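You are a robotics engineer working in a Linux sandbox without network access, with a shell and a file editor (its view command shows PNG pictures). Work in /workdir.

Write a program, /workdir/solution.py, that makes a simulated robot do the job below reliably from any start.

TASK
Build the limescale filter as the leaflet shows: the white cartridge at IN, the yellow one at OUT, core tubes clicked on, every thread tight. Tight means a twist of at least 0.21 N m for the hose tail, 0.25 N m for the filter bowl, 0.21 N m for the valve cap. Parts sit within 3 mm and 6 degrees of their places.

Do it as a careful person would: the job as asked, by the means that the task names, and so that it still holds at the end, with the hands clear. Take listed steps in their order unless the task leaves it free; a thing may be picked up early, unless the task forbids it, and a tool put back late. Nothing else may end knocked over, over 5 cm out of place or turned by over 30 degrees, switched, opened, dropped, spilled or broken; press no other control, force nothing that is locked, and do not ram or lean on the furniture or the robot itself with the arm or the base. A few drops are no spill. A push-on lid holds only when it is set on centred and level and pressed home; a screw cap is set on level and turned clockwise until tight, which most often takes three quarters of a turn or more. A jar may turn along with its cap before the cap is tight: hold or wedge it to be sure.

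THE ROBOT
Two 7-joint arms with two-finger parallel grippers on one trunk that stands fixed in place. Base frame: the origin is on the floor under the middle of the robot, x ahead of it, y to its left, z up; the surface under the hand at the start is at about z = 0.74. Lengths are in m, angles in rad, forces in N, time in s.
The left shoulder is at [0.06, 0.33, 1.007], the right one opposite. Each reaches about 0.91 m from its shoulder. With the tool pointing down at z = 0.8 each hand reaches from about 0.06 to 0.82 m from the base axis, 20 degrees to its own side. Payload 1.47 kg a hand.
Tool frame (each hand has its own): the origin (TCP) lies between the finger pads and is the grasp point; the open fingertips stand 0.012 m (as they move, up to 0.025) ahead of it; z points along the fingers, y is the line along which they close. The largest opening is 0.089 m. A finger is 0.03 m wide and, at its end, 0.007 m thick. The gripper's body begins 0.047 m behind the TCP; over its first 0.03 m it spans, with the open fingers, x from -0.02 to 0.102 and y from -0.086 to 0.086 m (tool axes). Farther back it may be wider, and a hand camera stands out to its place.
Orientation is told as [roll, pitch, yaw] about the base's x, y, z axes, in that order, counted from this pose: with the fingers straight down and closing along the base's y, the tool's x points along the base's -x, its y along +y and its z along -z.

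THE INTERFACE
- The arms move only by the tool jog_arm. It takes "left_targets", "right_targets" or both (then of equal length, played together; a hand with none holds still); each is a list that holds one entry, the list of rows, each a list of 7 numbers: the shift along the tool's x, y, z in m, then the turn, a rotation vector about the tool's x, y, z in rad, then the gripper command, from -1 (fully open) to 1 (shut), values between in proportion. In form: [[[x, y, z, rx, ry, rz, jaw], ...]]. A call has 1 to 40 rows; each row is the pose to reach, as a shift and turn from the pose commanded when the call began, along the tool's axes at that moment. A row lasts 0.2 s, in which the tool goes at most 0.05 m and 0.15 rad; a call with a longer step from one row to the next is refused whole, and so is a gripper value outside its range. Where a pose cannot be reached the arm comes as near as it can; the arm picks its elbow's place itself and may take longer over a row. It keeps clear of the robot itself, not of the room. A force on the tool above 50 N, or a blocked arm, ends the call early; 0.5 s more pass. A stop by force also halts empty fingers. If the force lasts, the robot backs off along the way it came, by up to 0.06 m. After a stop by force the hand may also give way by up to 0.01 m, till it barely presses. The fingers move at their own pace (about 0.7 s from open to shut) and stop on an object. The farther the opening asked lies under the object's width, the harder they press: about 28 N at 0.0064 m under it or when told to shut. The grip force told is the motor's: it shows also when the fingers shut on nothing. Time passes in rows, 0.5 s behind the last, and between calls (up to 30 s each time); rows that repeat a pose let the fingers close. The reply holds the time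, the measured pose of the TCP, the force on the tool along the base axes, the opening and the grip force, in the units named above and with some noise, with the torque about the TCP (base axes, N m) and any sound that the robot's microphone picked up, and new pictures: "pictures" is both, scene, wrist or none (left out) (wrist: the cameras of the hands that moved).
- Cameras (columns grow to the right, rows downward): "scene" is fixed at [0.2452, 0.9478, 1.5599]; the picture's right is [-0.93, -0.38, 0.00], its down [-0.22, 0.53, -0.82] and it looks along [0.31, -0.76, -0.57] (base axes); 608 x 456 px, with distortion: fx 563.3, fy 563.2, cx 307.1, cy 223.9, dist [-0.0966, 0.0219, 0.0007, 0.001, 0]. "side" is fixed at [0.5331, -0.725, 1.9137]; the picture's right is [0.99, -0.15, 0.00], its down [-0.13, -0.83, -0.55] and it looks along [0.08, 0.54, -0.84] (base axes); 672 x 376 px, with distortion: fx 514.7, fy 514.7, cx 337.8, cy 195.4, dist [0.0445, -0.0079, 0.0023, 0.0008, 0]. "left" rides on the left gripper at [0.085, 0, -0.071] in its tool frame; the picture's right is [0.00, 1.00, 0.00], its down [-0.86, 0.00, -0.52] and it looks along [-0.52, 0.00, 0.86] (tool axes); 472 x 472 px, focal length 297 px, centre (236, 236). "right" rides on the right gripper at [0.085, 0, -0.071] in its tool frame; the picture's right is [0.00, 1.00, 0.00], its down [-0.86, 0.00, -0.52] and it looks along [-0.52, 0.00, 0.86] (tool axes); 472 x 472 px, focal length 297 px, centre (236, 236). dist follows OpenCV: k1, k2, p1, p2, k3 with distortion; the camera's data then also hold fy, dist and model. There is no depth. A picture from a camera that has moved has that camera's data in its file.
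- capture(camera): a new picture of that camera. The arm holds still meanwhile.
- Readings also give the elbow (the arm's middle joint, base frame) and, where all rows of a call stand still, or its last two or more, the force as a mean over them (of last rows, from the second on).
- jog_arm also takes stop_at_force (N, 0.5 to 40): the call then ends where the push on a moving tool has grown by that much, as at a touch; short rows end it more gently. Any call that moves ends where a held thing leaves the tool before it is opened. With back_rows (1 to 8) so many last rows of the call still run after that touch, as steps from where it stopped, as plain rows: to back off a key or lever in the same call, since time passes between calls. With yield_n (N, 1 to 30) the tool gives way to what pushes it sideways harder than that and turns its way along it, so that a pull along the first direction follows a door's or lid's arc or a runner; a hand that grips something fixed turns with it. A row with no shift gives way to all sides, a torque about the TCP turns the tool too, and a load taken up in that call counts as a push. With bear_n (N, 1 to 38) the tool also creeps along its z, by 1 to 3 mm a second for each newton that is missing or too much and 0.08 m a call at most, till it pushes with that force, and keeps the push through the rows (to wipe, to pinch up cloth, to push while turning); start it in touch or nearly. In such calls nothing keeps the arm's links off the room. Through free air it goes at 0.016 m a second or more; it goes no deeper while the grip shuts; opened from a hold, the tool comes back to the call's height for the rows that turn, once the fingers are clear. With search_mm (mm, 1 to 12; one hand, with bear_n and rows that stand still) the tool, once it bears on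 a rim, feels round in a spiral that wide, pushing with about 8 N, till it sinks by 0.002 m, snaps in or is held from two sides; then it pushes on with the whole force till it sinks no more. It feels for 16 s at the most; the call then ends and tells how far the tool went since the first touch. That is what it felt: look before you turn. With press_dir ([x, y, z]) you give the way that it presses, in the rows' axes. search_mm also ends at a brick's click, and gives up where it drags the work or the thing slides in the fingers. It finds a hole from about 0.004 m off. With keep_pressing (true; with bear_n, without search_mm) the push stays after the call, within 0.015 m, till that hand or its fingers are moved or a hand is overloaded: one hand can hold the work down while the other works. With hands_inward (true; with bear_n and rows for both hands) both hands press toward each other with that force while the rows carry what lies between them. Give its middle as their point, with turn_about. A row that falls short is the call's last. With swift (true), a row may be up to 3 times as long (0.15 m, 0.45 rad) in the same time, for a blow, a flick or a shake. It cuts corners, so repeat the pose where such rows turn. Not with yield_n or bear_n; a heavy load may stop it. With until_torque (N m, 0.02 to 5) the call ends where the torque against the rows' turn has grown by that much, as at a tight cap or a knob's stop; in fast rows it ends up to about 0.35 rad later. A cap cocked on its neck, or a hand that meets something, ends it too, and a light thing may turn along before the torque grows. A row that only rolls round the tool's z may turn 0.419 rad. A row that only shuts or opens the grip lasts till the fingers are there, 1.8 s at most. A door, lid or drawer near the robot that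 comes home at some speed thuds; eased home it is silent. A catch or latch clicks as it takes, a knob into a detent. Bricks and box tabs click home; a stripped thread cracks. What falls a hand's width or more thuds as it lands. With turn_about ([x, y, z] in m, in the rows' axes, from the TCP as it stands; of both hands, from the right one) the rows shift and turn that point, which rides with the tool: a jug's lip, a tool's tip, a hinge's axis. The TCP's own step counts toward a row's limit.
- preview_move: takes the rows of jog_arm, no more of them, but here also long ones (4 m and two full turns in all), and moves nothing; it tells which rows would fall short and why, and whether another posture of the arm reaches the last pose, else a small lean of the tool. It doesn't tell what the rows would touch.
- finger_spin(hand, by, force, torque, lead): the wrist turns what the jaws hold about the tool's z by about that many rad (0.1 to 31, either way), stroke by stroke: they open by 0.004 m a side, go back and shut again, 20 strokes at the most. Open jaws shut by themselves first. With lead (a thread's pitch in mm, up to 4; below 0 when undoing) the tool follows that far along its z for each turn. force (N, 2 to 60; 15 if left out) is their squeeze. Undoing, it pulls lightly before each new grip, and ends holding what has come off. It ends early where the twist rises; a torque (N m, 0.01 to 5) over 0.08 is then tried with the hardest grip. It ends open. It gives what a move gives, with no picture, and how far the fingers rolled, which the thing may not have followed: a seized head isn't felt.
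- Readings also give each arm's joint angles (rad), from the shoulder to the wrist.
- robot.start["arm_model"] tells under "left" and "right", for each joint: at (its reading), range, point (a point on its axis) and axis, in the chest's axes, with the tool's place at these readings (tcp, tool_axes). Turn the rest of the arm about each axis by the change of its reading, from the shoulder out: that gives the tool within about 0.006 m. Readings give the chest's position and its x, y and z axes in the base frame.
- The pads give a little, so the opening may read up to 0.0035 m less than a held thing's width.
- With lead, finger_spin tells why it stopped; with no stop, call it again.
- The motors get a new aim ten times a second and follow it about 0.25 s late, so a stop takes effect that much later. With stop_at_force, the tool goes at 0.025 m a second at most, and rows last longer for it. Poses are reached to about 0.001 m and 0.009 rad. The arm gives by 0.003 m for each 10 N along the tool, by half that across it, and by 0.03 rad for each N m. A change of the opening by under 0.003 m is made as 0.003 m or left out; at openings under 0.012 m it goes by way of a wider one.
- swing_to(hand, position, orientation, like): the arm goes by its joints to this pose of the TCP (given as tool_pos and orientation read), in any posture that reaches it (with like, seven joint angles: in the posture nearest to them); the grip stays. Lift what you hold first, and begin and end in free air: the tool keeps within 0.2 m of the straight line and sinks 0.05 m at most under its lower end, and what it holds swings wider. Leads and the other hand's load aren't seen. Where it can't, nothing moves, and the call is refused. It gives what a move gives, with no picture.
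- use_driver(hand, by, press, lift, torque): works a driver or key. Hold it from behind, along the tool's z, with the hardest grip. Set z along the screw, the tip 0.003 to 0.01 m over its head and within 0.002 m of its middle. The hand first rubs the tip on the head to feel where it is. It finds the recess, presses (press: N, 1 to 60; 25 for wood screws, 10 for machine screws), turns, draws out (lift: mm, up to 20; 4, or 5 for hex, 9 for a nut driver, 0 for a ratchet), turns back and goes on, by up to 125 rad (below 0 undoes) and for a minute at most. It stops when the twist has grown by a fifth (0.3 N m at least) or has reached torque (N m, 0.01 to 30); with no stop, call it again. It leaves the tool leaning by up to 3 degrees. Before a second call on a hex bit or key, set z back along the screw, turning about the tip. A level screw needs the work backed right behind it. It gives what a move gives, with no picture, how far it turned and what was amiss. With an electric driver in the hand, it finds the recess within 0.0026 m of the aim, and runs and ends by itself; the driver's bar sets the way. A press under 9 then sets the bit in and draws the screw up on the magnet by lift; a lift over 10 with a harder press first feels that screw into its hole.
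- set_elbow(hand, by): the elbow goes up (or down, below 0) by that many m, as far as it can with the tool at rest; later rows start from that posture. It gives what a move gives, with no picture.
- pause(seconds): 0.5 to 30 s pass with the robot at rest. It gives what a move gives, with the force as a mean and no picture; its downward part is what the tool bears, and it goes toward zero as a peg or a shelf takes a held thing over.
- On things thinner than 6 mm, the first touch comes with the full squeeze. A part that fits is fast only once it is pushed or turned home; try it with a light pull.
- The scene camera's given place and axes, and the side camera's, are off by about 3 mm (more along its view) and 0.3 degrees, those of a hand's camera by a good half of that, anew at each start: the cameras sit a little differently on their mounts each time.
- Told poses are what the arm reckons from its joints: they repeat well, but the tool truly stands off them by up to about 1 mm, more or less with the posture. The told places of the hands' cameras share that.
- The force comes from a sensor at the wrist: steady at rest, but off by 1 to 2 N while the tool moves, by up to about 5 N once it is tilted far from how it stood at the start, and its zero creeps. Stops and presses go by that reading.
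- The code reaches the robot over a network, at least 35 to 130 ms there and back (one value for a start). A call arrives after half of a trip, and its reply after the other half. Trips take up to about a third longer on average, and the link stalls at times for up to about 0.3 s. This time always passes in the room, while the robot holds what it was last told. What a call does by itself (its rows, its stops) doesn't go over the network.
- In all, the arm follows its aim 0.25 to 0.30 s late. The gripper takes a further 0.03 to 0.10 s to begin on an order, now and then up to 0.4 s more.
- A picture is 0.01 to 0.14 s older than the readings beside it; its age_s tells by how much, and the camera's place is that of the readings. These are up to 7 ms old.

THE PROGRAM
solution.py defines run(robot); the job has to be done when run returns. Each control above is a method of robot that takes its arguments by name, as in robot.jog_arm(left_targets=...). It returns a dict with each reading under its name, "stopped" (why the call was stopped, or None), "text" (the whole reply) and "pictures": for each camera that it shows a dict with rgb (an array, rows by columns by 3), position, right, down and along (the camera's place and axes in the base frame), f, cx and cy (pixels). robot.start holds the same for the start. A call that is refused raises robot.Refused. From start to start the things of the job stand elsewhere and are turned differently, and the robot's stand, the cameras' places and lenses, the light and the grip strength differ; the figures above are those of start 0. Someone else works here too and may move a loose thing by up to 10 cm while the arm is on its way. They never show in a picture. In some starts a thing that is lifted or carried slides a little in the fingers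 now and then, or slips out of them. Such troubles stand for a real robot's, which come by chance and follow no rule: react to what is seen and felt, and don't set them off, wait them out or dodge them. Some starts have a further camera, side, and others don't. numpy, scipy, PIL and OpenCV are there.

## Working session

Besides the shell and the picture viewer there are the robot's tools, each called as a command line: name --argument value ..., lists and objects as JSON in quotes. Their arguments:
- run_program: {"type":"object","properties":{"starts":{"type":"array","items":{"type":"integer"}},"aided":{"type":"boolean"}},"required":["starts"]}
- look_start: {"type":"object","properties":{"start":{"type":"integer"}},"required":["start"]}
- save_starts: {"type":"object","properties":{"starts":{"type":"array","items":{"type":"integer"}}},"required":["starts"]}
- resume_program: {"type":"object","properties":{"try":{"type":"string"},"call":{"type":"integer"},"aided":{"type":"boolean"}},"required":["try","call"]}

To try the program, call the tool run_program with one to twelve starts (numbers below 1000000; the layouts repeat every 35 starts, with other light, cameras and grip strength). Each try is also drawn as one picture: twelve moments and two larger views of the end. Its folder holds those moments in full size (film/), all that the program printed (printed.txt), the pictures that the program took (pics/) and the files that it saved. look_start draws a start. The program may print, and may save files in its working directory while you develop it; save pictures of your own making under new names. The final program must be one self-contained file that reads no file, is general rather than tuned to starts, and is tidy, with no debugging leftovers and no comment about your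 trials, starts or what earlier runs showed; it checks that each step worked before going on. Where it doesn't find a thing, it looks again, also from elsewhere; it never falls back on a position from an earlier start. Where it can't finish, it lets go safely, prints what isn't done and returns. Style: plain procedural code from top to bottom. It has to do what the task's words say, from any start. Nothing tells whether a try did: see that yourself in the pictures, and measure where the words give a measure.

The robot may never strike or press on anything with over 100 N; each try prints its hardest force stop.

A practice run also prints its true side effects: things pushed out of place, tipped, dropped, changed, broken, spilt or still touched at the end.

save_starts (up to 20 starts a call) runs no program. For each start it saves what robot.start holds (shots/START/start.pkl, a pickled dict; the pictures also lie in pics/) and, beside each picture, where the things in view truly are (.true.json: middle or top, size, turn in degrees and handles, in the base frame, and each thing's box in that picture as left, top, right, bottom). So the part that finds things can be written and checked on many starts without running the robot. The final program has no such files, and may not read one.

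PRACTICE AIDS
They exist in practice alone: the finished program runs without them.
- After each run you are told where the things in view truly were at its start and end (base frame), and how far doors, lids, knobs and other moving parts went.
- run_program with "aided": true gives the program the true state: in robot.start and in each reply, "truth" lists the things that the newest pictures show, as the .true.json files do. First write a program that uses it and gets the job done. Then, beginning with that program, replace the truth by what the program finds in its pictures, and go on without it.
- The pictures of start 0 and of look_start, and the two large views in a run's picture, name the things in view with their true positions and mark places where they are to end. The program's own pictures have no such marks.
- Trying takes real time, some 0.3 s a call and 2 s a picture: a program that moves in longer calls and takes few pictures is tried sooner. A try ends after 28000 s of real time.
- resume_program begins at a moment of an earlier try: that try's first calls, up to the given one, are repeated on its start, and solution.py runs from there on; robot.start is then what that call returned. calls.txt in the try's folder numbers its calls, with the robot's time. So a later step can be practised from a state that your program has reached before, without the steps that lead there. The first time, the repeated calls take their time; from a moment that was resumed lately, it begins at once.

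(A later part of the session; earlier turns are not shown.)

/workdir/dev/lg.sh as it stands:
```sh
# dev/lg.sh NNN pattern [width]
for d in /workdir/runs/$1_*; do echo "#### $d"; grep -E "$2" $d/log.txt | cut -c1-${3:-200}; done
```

```bash
cd /workdir; sh dev/lg.sh 029 'TROUBLE|END|STOP|tighten|press|seated|search' 210 | sed 's/ r[0-9]*\]/]/' | cut -c1-190
```

```text
#### /workdir/runs/029_start217
[76 114s]    seated valve [-0.7 -0.4 -0.9] 0.55 [0.63 0.99]
[96 140s]    seated strainer [-0.2  0.6 -0.2] 0.6 [0.27 0.99]
[117 167s]    seated strainer [0.4 0.  0. ] 0.72 [0.42 1.  ]
[153 277s]    tighten zero -0.010 0.11 0.11 0.10 0.04 0.16 0.23 0.22 0.24 0.26 0.29 0.34 [-5.8  1.5  7.9] z 812.2
[200 424s]    tighten zero -0.010 0.24 0.31 0.35 [-7.1  1.6 11.2] z 813.6
[239 494s]    search the right tool went since the first touch: [-0.0049, 0.0011, -0.0062]  [ 3.9 -0.3  0.7] [0.7 0.4 1. ]
[255 582s]    tighten zero 0.010 0.11 0.08 0.05 0.00 0.20 0.32 0.36 [-4.6 -2.4  8.1] z 810.9
[279 617s]    seated gasket [-0.   0.2 -0.7] 0.72 [0.72 0.31]
[298 645s]    seated gasket [ 0.3  0.1 -0.7] 0.8 [0.76 0.33]
[315 672s]    press 20 heard: snap -0.1
[319 676s]    seated tube [ 0.2 -0.2 -0. ] 0.86 [0.55 1.  ]
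[336 703s]    press 20 heard: snap -0.4
[340 707s]    seated tube [ 0.3 -0.2 -0.4] 0.87 [0.62 1.  ]
[380 770s]    seated white cartridge [0.3 0.6 0.5] 0.48 [0.19 1.  ]
[389 779s]    seated white cartridge [0.8 0.9 1.2] 0.78 [0.69 1.  ]
[408 809s]    seated yellow cartridge [ 0.3 -0.   1.1] 0.61 [0.58 1.  ]
[424 830s]    search the left tool went since the first touch: [-0.0006, 0.0006, -0.01] | s [-0.  -0.3  0.6] [-1.1 -0.8  0.3]
[429 834s]    seated ring [0.3 0.4 0.3] 0.91 [0.7 1. ]
[461 895s]    search the right tool went since the first touch: [-0.0039, -0.0014, -0.0114] [3.  0.6 0.4] [-0.7 -0.8  1.3]
[466 900s]    seated ring [ 0.2 -0.8 -0.5] 0.84 [0.59 1.  ]
[481 930s]    search the left tool went since the first touch: [-0.0008, 0.0001, -0.0607] | [0.  0.2 8.4] [-0.9 -0.5  0.6]
[490 949s]    search the left tool went since the first touch: [-0.0043, 0.0013, -0.0044] | [4.6 0.4 0.6] [ 1.1 -0.6 -1.4]
[503 1033s]    tighten zero 0.000 0.36 0.45 [-6.6  3.1 10.6] z 852.4
[529 1070s]    search the left tool went since the first touch: [-0.0001, 0.0012, -0.0036] | [ 0.2 -0.5  0.8] [-0.2  0.1  0.6]
[544 1170s]    tighten zero 0.000 0.14 0.21 0.37 0.41 [-0.3 -3.2  7.8] z 852.8
[549 1178s] END real 3424
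#### /workdir/runs/029_start220
[66 113s]    search the left tool went since the first touch: [-0.0019, 0.0008, 0.0002] |  [0.3 0.2 0.3] [-1.6  0.1  1.6]
[71 118s]    seated valve [ 0.5 -0.3 -0.9] 0.74 [0.58 0.99]
[99 173s] TROUBLE the strainer was not between the fingers
[129 211s]    seated strainer [-0.4  0.3 -1.5] 0.74 [0.32 0.99]
[144 230s]    seated strainer [-0.4 -0.  -0.7] 0.73 [0.51 0.99]
[163 265s]    search the right tool went since the first touch: [-0.0022, -0.0022, -0.0057] [1.6 2.1 1.2] [ 0.7 -0.1  0.5]
[177 363s]    tighten zero 0.010 0.19 0.22 0.29 0.30 [-7.1 -5.8 12. ] z 813.5
[196 395s] TROUBLE the part slipped out of the fingers
[238 480s]    search the left tool went since the first touch: [-0.0048, 0.0027, -0.0006] [ 4.2 -2.5  1.2] [-1.8  1.5  7. ]
[258 573s]    tighten zero 0.020 0.20 0.25 0.21 0.18 0.20 0.17 0.14 0.11 0.11 0.26 0.36 [-8.7  1.7  6.5] z 809.6
[314 717s]    tighten zero 0.020 0.21 0.24 0.24 0.23 0.23 0.23 0.21 0.18 0.16 0.13 0.07 0.09 0.34 0.40 [-3.5  2.   6. ] z 810.3
[339 750s]    seated gasket [-0.2  0.  -0.8] 0.98 [0.73 0.31]
[359 778s]    seated gasket [-0.3  0.3  2.4] 0.44 [0.46 0.23]
[367 789s]    seated gasket [ 0.5 -0.3 -0.6] 0.98 [0.77 0.35]
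[385 831s]    search the left tool went since the first touch: [-0.0007, -0.0029, -0.0002] [-1.5  2.3  1. ] [8.7 2.7 4.2]
[388 837s]    press 20 heard: snap -1.0
[392 842s]    seated tube [-0.1 -0.1 -0.8] 0.92 [0.68 0.98]
[409 869s]    search the right tool went since the first touch: [-0.001, 0.0, -0.0099] | st [0.6 0.1 0.4] [-0.1  0.3  0.4]
[412 874s]    press 20 heard: snap -0.3
[416 878s]    seated tube [-0.1 -0.1 -0.7] 0.86 [0.84 1.  ]
[449 942s]    search the left tool went since the first touch: [0.0014, -0.0005, 0.0001] |  [-1.4  0.4 -0.1] [-1.6  0.6  1. ]
[454 947s]    seated white cartridge [ 0.8 -0.2  0.7] 0.69 [0.68 1.  ]
[473 976s]    seated yellow cartridge [-0.2  0.3 -0.6] 0.74 [0.59 1.  ]
[507 1018s]    seated ring [-0.3 -0.1 -1.1] 0.94 [0.7 1. ]
[542 1068s]    seated ring [0.5 0.8 0.2] 0.82 [0.75 1.  ]
[578 1199s]    tighten zero 0.020 0.85 [-6.1  1.2 10.2] z 852.2
[603 1248s]    search the right tool went since the first touch: [-0.0016, -0.0001, -0.0033] [0.1 0.4 0.3] [3.2 1.1 0.3]
[616 1346s]    tighten zero 0.010 0.62 0.62 [-5.  -6.1 10.2] z 852.5
[622 1357s] END real 3806
#### /workdir/runs/029_start222
[92 148s]    seated valve [ 0.  -0.3 -1.2] 0.54 [0.58 0.99]
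[141 213s]    seated strainer [-0.2  0.2 -2. ] 0.74 [0.43 0.99]
[159 244s]    search the right tool went since the first touch: [-0.0029, -0.0017, -0.0118] [1.6 1.3 0.4] [ 0.4 -0.2  0.7]
[164 249s]    seated strainer [ 0.4 -0.1 -1. ] 0.67 [0.38 0.99]
[198 359s]    tighten zero 0.010 0.09 0.03 0.11 0.18 0.15 0.20 0.22 0.26 0.32 0.29 [-7.3  3.3 10.2] z 812.5
[231 413s]    search the left tool went since the first touch: [0.0015, 0.0002, -0.0057] |  [-1.6 -0.1  0.2] [ 0.3 -0.2  1.3]
[259 522s]    tighten zero 0.000 0.24 0.24 0.30 0.28 0.29 0.27 0.23 0.23 0.21 0.20 0.15 0.12 0.05 0.02 -0.01 0.23 0.29 0.37 [-0.2  0.8  4.2] z 810.7
[296 587s]    search the right tool went since the first touch: [-0.0013, -0.0023, -0.0058] [1.  1.7 0.3] [0.6 0.5 0.6]
[320 694s]    tighten zero 0.010 0.03 -0.04 0.04 0.19 0.36 0.34 [-2.1 -1.   7.2] z 811.7
[345 728s]    seated gasket [-0.  -0.1 -0.7] 0.86 [0.74 0.31]
[365 756s]    seated gasket [-0.2 -0.   1. ] 0.32 [0.34 0.27]
[371 780s]    seated gasket [ 1.  -0.3  0.6] 0.15 [0.29 0.3 ]
[375 789s]    seated gasket [ 0.4 -0.  -1.4] 0.33 [0.53 0.34]
[382 814s]    seated gasket [-0.1  0.   1.5] 0.39 [0.28 0.26]
[387 822s] TROUBLE the gasket does not go down the OUT neck
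[394 828s]    seated gasket [-0.2 -0.4  1.7] 0.54 [0.51 0.26]
[400 850s]    seated gasket [-0.4 -0.2  2.3] 0.44 [0.52 0.24]
[407 867s]    seated gasket [-0.1 -0.1  0.8] 0.32 [0.23 0.27]
[412 883s]    seated gasket [-0.3  0.   2.8] 0.43 [0.42 0.23]
[415 896s] TROUBLE the gasket does not go down the OUT neck
[426 912s]    seated gasket [-0.3 -0.2  1.7] 0.51 [0.43 0.26]
[429 930s] TROUBLE the part slipped out of the fingers
[442 948s]    seated gasket [-0.2  0.1  0.2] 0.8 [0.68 0.29]
[459 979s]    search the left tool went since the first touch: [-0.0006, -0.0045, -0.0111]  [-1.   4.2  0.9] [0.  0.1 1.1]
[462 985s]    press 20 heard: snap -0.8
[466 989s]    seated tube [-0.1 -0.2 -0.6] 0.86 [0.76 1.  ]
[484 1015s]    search the right tool went since the first touch: [-0.0005, 0.0, -0.0099] | s [0.2 0.2 0.5] [-0.1  0.5  0.9]
[487 1020s]    press 20 heard: snap -0.1
[491 1024s]    seated tube [-0.1  0.2 -0.3] 0.7 [0.8 1. ]
[522 1082s]    search the left tool went since the first touch: [0.0014, 0.0013, -0.075] | s [-1.7 -0.9 -0.2] [-0.2  0.5  0.9]
[527 1087s]    seated white cartridge [ 0.9 -0.4 -0.1] 0.64 [0.62 1.  ]
[563 1139s]    seated yellow cartridge [ 0.8 -0.2  0.2] 0.57 [0.67 1.  ]
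[580 1166s]    search the left tool went since the first touch: [0.0001, -0.0038, -0.0112] | [-0.8  3.9  1. ] [0.7 0.1 1.1]
[585 1171s]    seated ring [-0.2  0.5 -0.6] 0.88 [0.73 1.  ]
[620 1216s]    seated ring [0.6 1.2 0.6] 0.71 [0.72 1.  ]
[657 1286s]    search the left tool went since the first touch: [0.0001, 0.0, -0.0005] | sto [-1.3  0.6  0.8] [-0.3  0.4  1.6]
[673 1384s]    tighten zero -0.030 0.42 0.44 [-1.   1.1  8.3] z 852.0
[694 1422s]    search the right tool went since the first touch: [0.0018, -0.0006, -0.0599]  [-1.6  1.3  6.3] [-0.7  0.8  0.2]
[703 1440s]    search the right tool went since the first touch: [-0.0005, -0.004, -0.0032]  [-0.1  3.7  0.3] [-1.6 -1.1  0.3]
[720 1538s] STOPPED by dev limit
[720 1538s] END real 4502
#### /workdir/runs/029_start227
[63 96s] TROUBLE the bowl was not held as it seemed
[126 202s]    seated valve [ 0.1 -0.4  0. ] 0.66 [0.73 0.99]
[145 225s]    seated strainer [-0.3  0.1  0.3] 0.71 [0.49 0.99]
[167 252s]    seated strainer [-0.1 -0.6 -0.1] 0.74 [0.31 0.99]
[184 280s]    search the right tool went since the first touch: [-0.0014, 0.0001, -0.0062]  [ 0.5 -0.1  1. ] [0.4 0.4 1.1]
[218 381s]    tighten zero 0.010 0.02 0.06 0.11 0.12 0.12 0.18 0.18 0.24 0.26 0.27 0.25 0.24 0.26 0.21 0.16 0.16 0.14 0.12 0.12 0.09 0.04 0.11 0.21 0.31 0.32 [-1.1 -2.7  5. ] z 810.9
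[252 442s]    search the left tool went since the first touch: [0.0011, 0.0017, -0.0064] |  [-0.5 -1.2  0.5] [0.4 0.1 0.8]
[283 553s]    tighten zero -0.010 0.21 0.25 0.22 0.24 0.19 0.21 0.19 0.20 0.15 0.14 0.11 0.05 0.05 0.02 0.20 0.29 0.37 [-0.1  0.8  4.4] z 810.0
[338 693s]    tighten zero 0.000 0.20 0.19 0.24 0.18 0.17 0.18 0.15 0.06 0.08 0.08 0.04 0.03 0.16 0.29 0.30 [-2.2 -1.1  3.9] z 808.7
[360 722s]    seated gasket [ 0.1  0.2 -0.3] 0.82 [0.78 0.31]
[381 750s]    seated gasket [ 0.7 -0.4 -0.5] 0.98 [0.78 0.36]
[398 779s]    search the left tool went since the first touch: [-0.0015, 0.0, -0.0098] | st [ 0.7 -1.   0.4] [ 0.  -0.3  0.8]
[401 785s]    press 20 heard: snap -0.7
[405 789s]    seated tube [ 0.1 -0.1 -0. ] 0.92 [0.67 1.  ]
[424 832s]    search the right tool went since the first touch: [-0.0017, -0.0012, -0.0015] [0.6 1.2 2. ] [4.2 1.2 8.3]
[427 838s]    press 20  -1.4
[432 843s]    seated tube [-0.   0.1  0.8] 0.92 [0.74 1.  ]
[463 912s]    search the left tool went since the first touch: [-0.0034, 0.0002, -0.0003] [ 3.1 -0.2 -0. ] [ 0.  -0.3  6.7]
[468 917s]    seated white cartridge [-0.  -0.5  1.7] 0.7 [0.34 1.  ]
[484 940s]    seated yellow cartridge [-0.7 -0.4  0.4] 0.67 [0.62 1.  ]
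[515 989s]    search the left tool went since the first touch: [-0.0017, 0.0003, -0.0087] | [ 0.8 -0.5 -0.2] [-0.4 -1.1  0.7]
[520 995s]    seated ring [ 0.  -0.4 -0.4] 0.91 [0.78 1.  ]
[537 1020s]    seated ring [-0.9 -0.3 -1.1] 0.88 [0.66 1.  ]
[559 1060s]    search the left tool went since the first touch: [0.0003, 0.002, -0.0035] | s [-0.3 -0.6  0.7] [-0.6 -0.3  0.9]
[576 1159s]    tighten zero -0.010 0.19 0.30 0.48 [-1.7  2.   7.8] z 852.0
[600 1196s]    search the left tool went since the first touch: [0.0011, -0.0007, -0.0033] | [-1.4  1.   0.7] [-0.8 -0.6  1.2]
[614 1280s]    tighten zero -0.010 0.38 0.52 [-5.   1.1  9.6] z 852.2
[619 1288s] END real 3747
```

View /workdir/runs/029_start222/film.png

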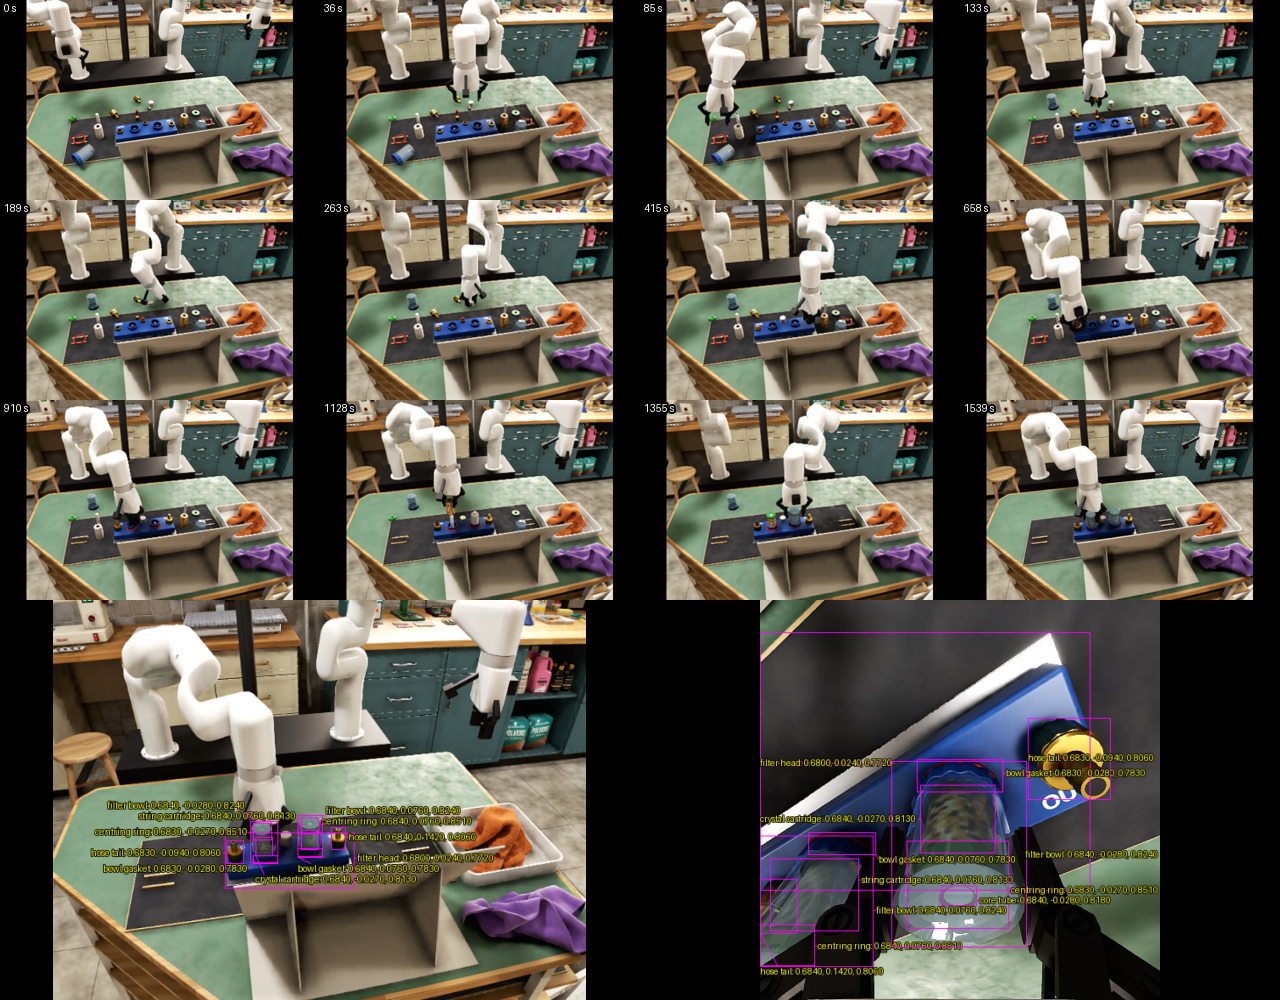

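```bash
cd /workdir && awk '/===== fit tube OUT/{f=1} f{print} /===== fit white/{exit}' runs/029_start227/log.txt | cut -c1-250; echo; awk '/===== fit tube IN/{f=1} f{print} /===== fit tube OUT/{exit}' runs/029_start220/log.txt | cut -c1-250; grep -h "press 2" runs/0*/log.txt | sed 's/.*press/press/' | awk '{print $1,$2,$3,$4}' | sort | uniq -c | sort -rn | head; grep -H "press 2" runs/0*/log.txt | grep -v snap
```

```text
[405 789s r2120] ===== fit tube OUT neck
[407 793s r2127] grip tub(554.7,-132.5,784.4 m1.28) right merit 3.00 [ 554.7 -132.5  816.9] [-3.13 -0.    0.  ] [ 0.   0.  32.5] [-0. -0. -1.]
[409 797s r2137]    again tub(554.7,-132.5,784.4 m1.28) -> tub(554.8,-132.0,784.4) 1.36
[414 806s r2150]    closed 0.014 [-0.3 -0.3 -0.6]
[418 810s r2160]    slide [-0.  -1.2 -0.7] [ 0.004 -0.01  -1.   ] [1.23 0.99 0.99 0.97 0.96]
[418 810s r2160]    head 0.69 [-1.4  2.   0. ] [ 0.  -0.1  0. ] yaw 4.7124
[422 813s r2167]    nudge [-2.6  3.  -7.3] [ 0.6 -0.5 -0.6] [-0.1 -0.2  0.7] [-0.2 -0.3  0.8] [-0.   0.8 -0.6]
[423 814s r2172]    lower gate 0.7935 [-0.   0.8 -4.1] [  0.3  -1.2 -10.2] True [-0.3  0.3  0.7] [-0.05 -0.06  0.  ]
[424 832s r2264]    search the right tool went since the first touch: [-0.0017, -0.0012, -0.0015] [0.6 1.2 2. ] [4.2 1.2 8.3]
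[427 838s r2285]    press 20  -1.4
[428 840s r2294]    eased [4.3 1.5 1.8]
[432 843s r2307]    head 0.76 [0.  1.1 0. ] [ 0.1 -0.1  0. ] yaw 4.7075
[432 843s r2307]    seated tube [-0.   0.1  0.8] 0.92 [0.74 1.  ]
[432 843s r2307] ===== fit white cartridge IN neck

[367 789s r2143] ===== fit tube IN neck
[369 794s r2151] grip tub(554.0,297.1,784.0 m1.24) left merit 3.00 [554.  297.1 816.5] [2.08 0.   0.  ] [ 0.   0.  32.5] [-0. -0. -1.]
[371 797s r2156]    again tub(554.0,297.1,784.0 m1.24) -> tub(555.1,296.6,784.1) 1.04
[375 805s r2170]    closed 0.0137 [-0.2 -0.3 -0.3]
[379 808s r2180]    slide [-0.   0.7 -0.5] [ 0.014 -0.002 -1.   ] [0.9  0.74 0.65 0.72 0.71]
[379 808s r2180]    head 0.87 [-1.3 -0.4  0. ] [-0.  -0.1  0. ] yaw 4.7254
[383 812s r2189]    nudge [-2.4 -0.1 -9. ] [ 0.4 -0.7  0.4] [ 0.4 -0.6  0.3] [ 0.1  0.5 -0.7] [-0.1  0.3 -0.7]
[384 814s r2194]    lower gate 0.7935 [-0.1  0.3 -4.2] [-0.3 -0.2 -8.6] True [ 0.3  1.  -0.4] [-0.09 -0.02  0.02]
[385 831s r2278]    search the left tool went since the first touch: [-0.0007, -0.0029, -0.0002] [-1.5  2.3  1. ] [8.7 2.7 4.2]
[388 834s r2302]    NOTE heard: snap
[388 837s r2302]    press 20 heard: snap -1.0
[389 839s r2310]    eased [6.7 3.1 0.5]
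[392 842s r2318]    head 0.91 [-3.   1.5  0. ] [-0.  -0.2  0. ] yaw 4.7360
[392 842s r2318]    seated tube [-0.1 -0.1 -0.8] 0.92 [0.68 0.98]
[392 842s r2318] ===== fit tube OUT neck
     17 press 20 heard: snap
      1 press 20 -1.4 
runs/029_start227/log.txt:[427 838s r2285]    press 20  -1.4
```

```bash
cd /workdir && awk '/===== fit gasket OUT/{f=1} f{print} /===== fit tube IN/{exit}' runs/029_start222/log.txt | sed 's/ r[0-9]*\]/]/' | cut -c1-200
```

```text
[345 728s] ===== fit gasket OUT neck
[345 728s]    reach 4.7 [-21.2  -9.9   0. ]
[347 733s] grip gas(690.5,-266.3,756.9 m0.96) right merit 2.99 [ 692.3 -288.8  781. ] [-3.06  0.   -0.  ] [  0.  -22.6  24.1] [-0. -0. -1.]
[349 738s]    again gas(690.5,-266.3,756.9 m0.96) -> gas(690.0,-266.1,756.8) 1.21
[352 742s]    floor [-0.2  0.1  0. ] 0.7 [-0.3  0.3  0.4]
[353 744s]    closed 0.0109 [-0.2  0.1  0.3]
[354 744s]    held [ -0.3 -23.7  23.1] [-0.4 -1.1  0. ] [ 0.002  0.    -1.   ] 0.19
[358 748s]    slide [-0.  -0.3  0.7] [-0.038  0.    -0.999] [0.93 0.62 0.34 0.02 0.06]
[358 748s]    head 0.66 [0.9 2.8 0. ] [0.  0.2 0. ] yaw 4.7101
[361 753s]    hooked [-0.1  0.   0.9] [ 0.5  0.5 -1. ]
[365 756s]    head 0.6 [ 0.4 -0.4  0. ] [-0.1 -0.1  0. ] yaw 4.7124
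[365 756s]    seated gasket [-0.2 -0.   1. ] 0.32 [0.34 0.27]
[367 759s]    gasket tips 798.2 0.0463 True
[368 777s]    rubbed [  0.9  -3.1 785.7] [0.5 2.1 2.9] the right tool went since the first touch: [0.0005, -0.0031, -0.0029]
[371 780s]    head 0.56 [ 0.3 -0.1  0. ] [-0.2 -0.2  0. ] yaw 4.7136
[371 780s]    seated gasket [ 1.  -0.3  0.6] 0.15 [0.29 0.3 ]
[372 784s]    gasket tips 787.4 0.0468 True
[375 789s]    head 0.65 [-0.2  0.9  0. ] [-0.  -0.1  0. ] yaw 4.7111
[375 789s]    seated gasket [ 0.4 -0.  -1.4] 0.33 [0.53 0.34]
[378 793s]    gasket tips 802.3 0.0468 True
[379 810s]    rubbed [-1.000e-01  1.300e+00  7.966e+02] [-0.6  2.3  4.2] the right tool went since the first touch: [-0.0003, 0.0005, -0.0052]
[382 814s]    head 0.62 [-0.4 -0.6  0. ] [-0.  -0.2  0. ] yaw 4.7103
[382 814s]    seated gasket [-0.1  0.   1.5] 0.39 [0.28 0.26]
[385 817s]    nudge [-1.4 -1.1 -1.1] [ 0.4 -0.3  2.6] [0.7 0.4 0.3] [ 0.3 -0.4  0.4]
[386 819s]    gasket tips 796.1 0.0468 True
[387 819s]    NOTE the right tool went since the first touch: [-0.0002, 0.0, -0.0072] | stopped in row 2 (right hand): it sank and bears again, or is held from two sides; the commanded pose is now the
[387 822s]    rubbed [3.000e-01 2.000e-01 7.883e+02] [0.  0.1 1. ] the right tool went since the first touch: [-0.0002, 0.0, -0.0072] | stopped in row 2 (right hand): it sank and bears again, or is he
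[387 822s] TROUBLE the gasket does not go down the OUT neck
[388 823s] ===== fit gasket OUT neck
[388 823s]    reach 3.2 [-21.2  -9.9   0. ]
[391 826s]    head 0.66 [0.6 1.1 0. ] [-0.  -0.1  0. ] yaw 4.7121
[394 828s]    head 0.68 [-0.1 -0.5  0. ] [-0.  0.  0.] yaw 4.7107
[394 828s]    seated gasket [-0.2 -0.4  1.7] 0.54 [0.51 0.26]
[396 831s]    gasket tips 800.0 0.0473 True
[397 848s]    rubbed [-4.000e-01  2.100e+00  7.968e+02] [ 0.7 -1.5  3.6] the right tool went since the first touch: [-0.0007, 0.0015, -0.0031]
[400 850s]    head 0.64 [-0.2  0.3  0. ] [ 0. -0.  0.] yaw 4.7101
[400 850s]    seated gasket [-0.4 -0.2  2.3] 0.44 [0.52 0.24]
[403 855s]    gasket tips 799.1 0.0468 True
[404 855s]    NOTE the right tool went since the first touch: [0.0003, 0.0009, -0.0015] | stopped in row 2 (right hand): it sank and bears again, or is held from two sides; the commanded pose is now t
[404 862s]    rubbed [  1.3   1.8 796.8] [0.6 1.9 0.9] the right tool went since the first touch: [0.0003, 0.0009, -0.0015] | stopped in row 2 (right hand): it sank and bears again, or is held from tw
[407 867s]    head 0.53 [-0.4 -0.6  0. ] [ 0.  -0.4  0. ] yaw 4.7091
[407 867s]    seated gasket [-0.1 -0.1  0.8] 0.32 [0.23 0.27]
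[408 870s]    gasket tips 797.6 0.0468 True
[409 881s]    rubbed [ -3.9   7.8 797.6] [-3.6 -4.2  5.3] the right tool went since the first touch: [-0.0038, 0.0062, 0.0003]
[412 883s]    head 0.64 [0.  0.5 0. ] [-0.  -0.1  0. ] yaw 4.7095
[412 883s]    seated gasket [-0.3  0.   2.8] 0.43 [0.42 0.23]
[414 887s]    gasket tips 801.1 0.0468 True
[415 887s]    NOTE the right tool went since the first touch: [-0.0029, 0.0007, -0.004] | stopped in row 2 (right hand): it sank and bears again, or is held from two sides; the commanded pose is now t
[415 896s]    rubbed [ -3.1   1.6 797.2] [0.4 1.4 1.4] the right tool went since the first touch: [-0.0029, 0.0007, -0.004] | stopped in row 2 (right hand): it sank and bears again, or is held from tw
[415 896s] TROUBLE the gasket does not go down the OUT neck
[417 898s]    swing left [-0.32  0.24 -0.03  1.62  0.01  1.27 -2.14] [-0.32  0.25 -0.03  1.62  0.01  1.27 -2.14] 
[419 903s]    swing right [ 0.46  1.09 -0.02  0.36  0.    1.69  0.37] [ 0.38  0.25  0.08  1.62 -0.02  1.27 -2.13] 
[419 903s] ===== fit gasket OUT neck
[419 903s]    reach 3.2 [-21.2  -9.9   0. ]
[423 910s]    head 0.63 [0.5 0.6 0. ] [ 0.  -0.1  0. ] yaw 4.7109
[426 912s]    head 0.64 [-0.1 -0.4  0. ] [0. 0. 0.] yaw 4.7107
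[426 912s]    seated gasket [-0.3 -0.2  1.7] 0.51 [0.43 0.26]
[427 915s]    gasket tips 797.2 0.0468 True
[428 915s]    NOTE the right tool went since the first touch: [-0.0007, 0.001, -0.0087] | stopped in row 2 (right hand): it sank and bears again, or is held from two sides; the commanded pose is now t
[428 929s]    rubbed [1.000e-01 2.500e+00 7.882e+02] [0.8 0.  0.9] the right tool went since the first touch: [-0.0007, 0.001, -0.0087] | stopped in row 2 (right hand): it sank and bears again, or is 
[429 929s]    NOTE stopped in row 1 (right hand): the held thing left the tool; the commanded pose is now the measured one
[429 930s] TROUBLE the part slipped out of the fingers
[431 932s]    swing left [-0.32  0.25 -0.03  1.62  0.01  1.27 -2.14] [-0.32  0.25 -0.03  1.62  0.01  1.27 -2.15] 
[435 939s]    swing right [ 0.5   1.11 -0.24  0.38  0.2   1.68  1.03] [ 0.38  0.25  0.08  1.61 -0.02  1.28 -2.13] 
[435 939s] ===== fit gasket OUT neck
[435 939s]    reach 2.8 [-21.2  -9.9   0. ]
[439 946s]    head 0.66 [-2.  0.  0.] [ 0.1 -0.1  0. ] yaw 4.7029
[442 948s]    head 0.69 [ 0.  -0.1  0. ] [0. 0. 0.] yaw 4.7019
[442 948s]    seated gasket [-0.2  0.1  0.2] 0.8 [0.68 0.29]
[442 948s] ===== fit tube IN neck
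```

```bash
cd /workdir && wc -l src/*.py && cat dev/build.sh && cat dev/options.json && ls runs | tail -12
```

```text
  198 src/a_head.py
  602 src/b_see.py
  315 src/c_move.py
  194 src/d_plan.py
  227 src/e_look.py
  508 src/f_job.py
 2044 total
# dev/build.sh [final]
cd /workdir
if [ "$1" = final ]; then cat src/*.py | grep -v '#D$' > solution.py; else cat src/*.py dev/devtools.py > solution.py; fi
python3 -c "import ast;ast.parse(open('/workdir/solution.py').read())" && wc -l solution.py
true
{"troubles":12,"real":4500}
027_start187
027_start188
027_start189
027_start190
027_start191
027_start192
027_start193
028_start192
029_start217
029_start220
029_start222
029_start227
```

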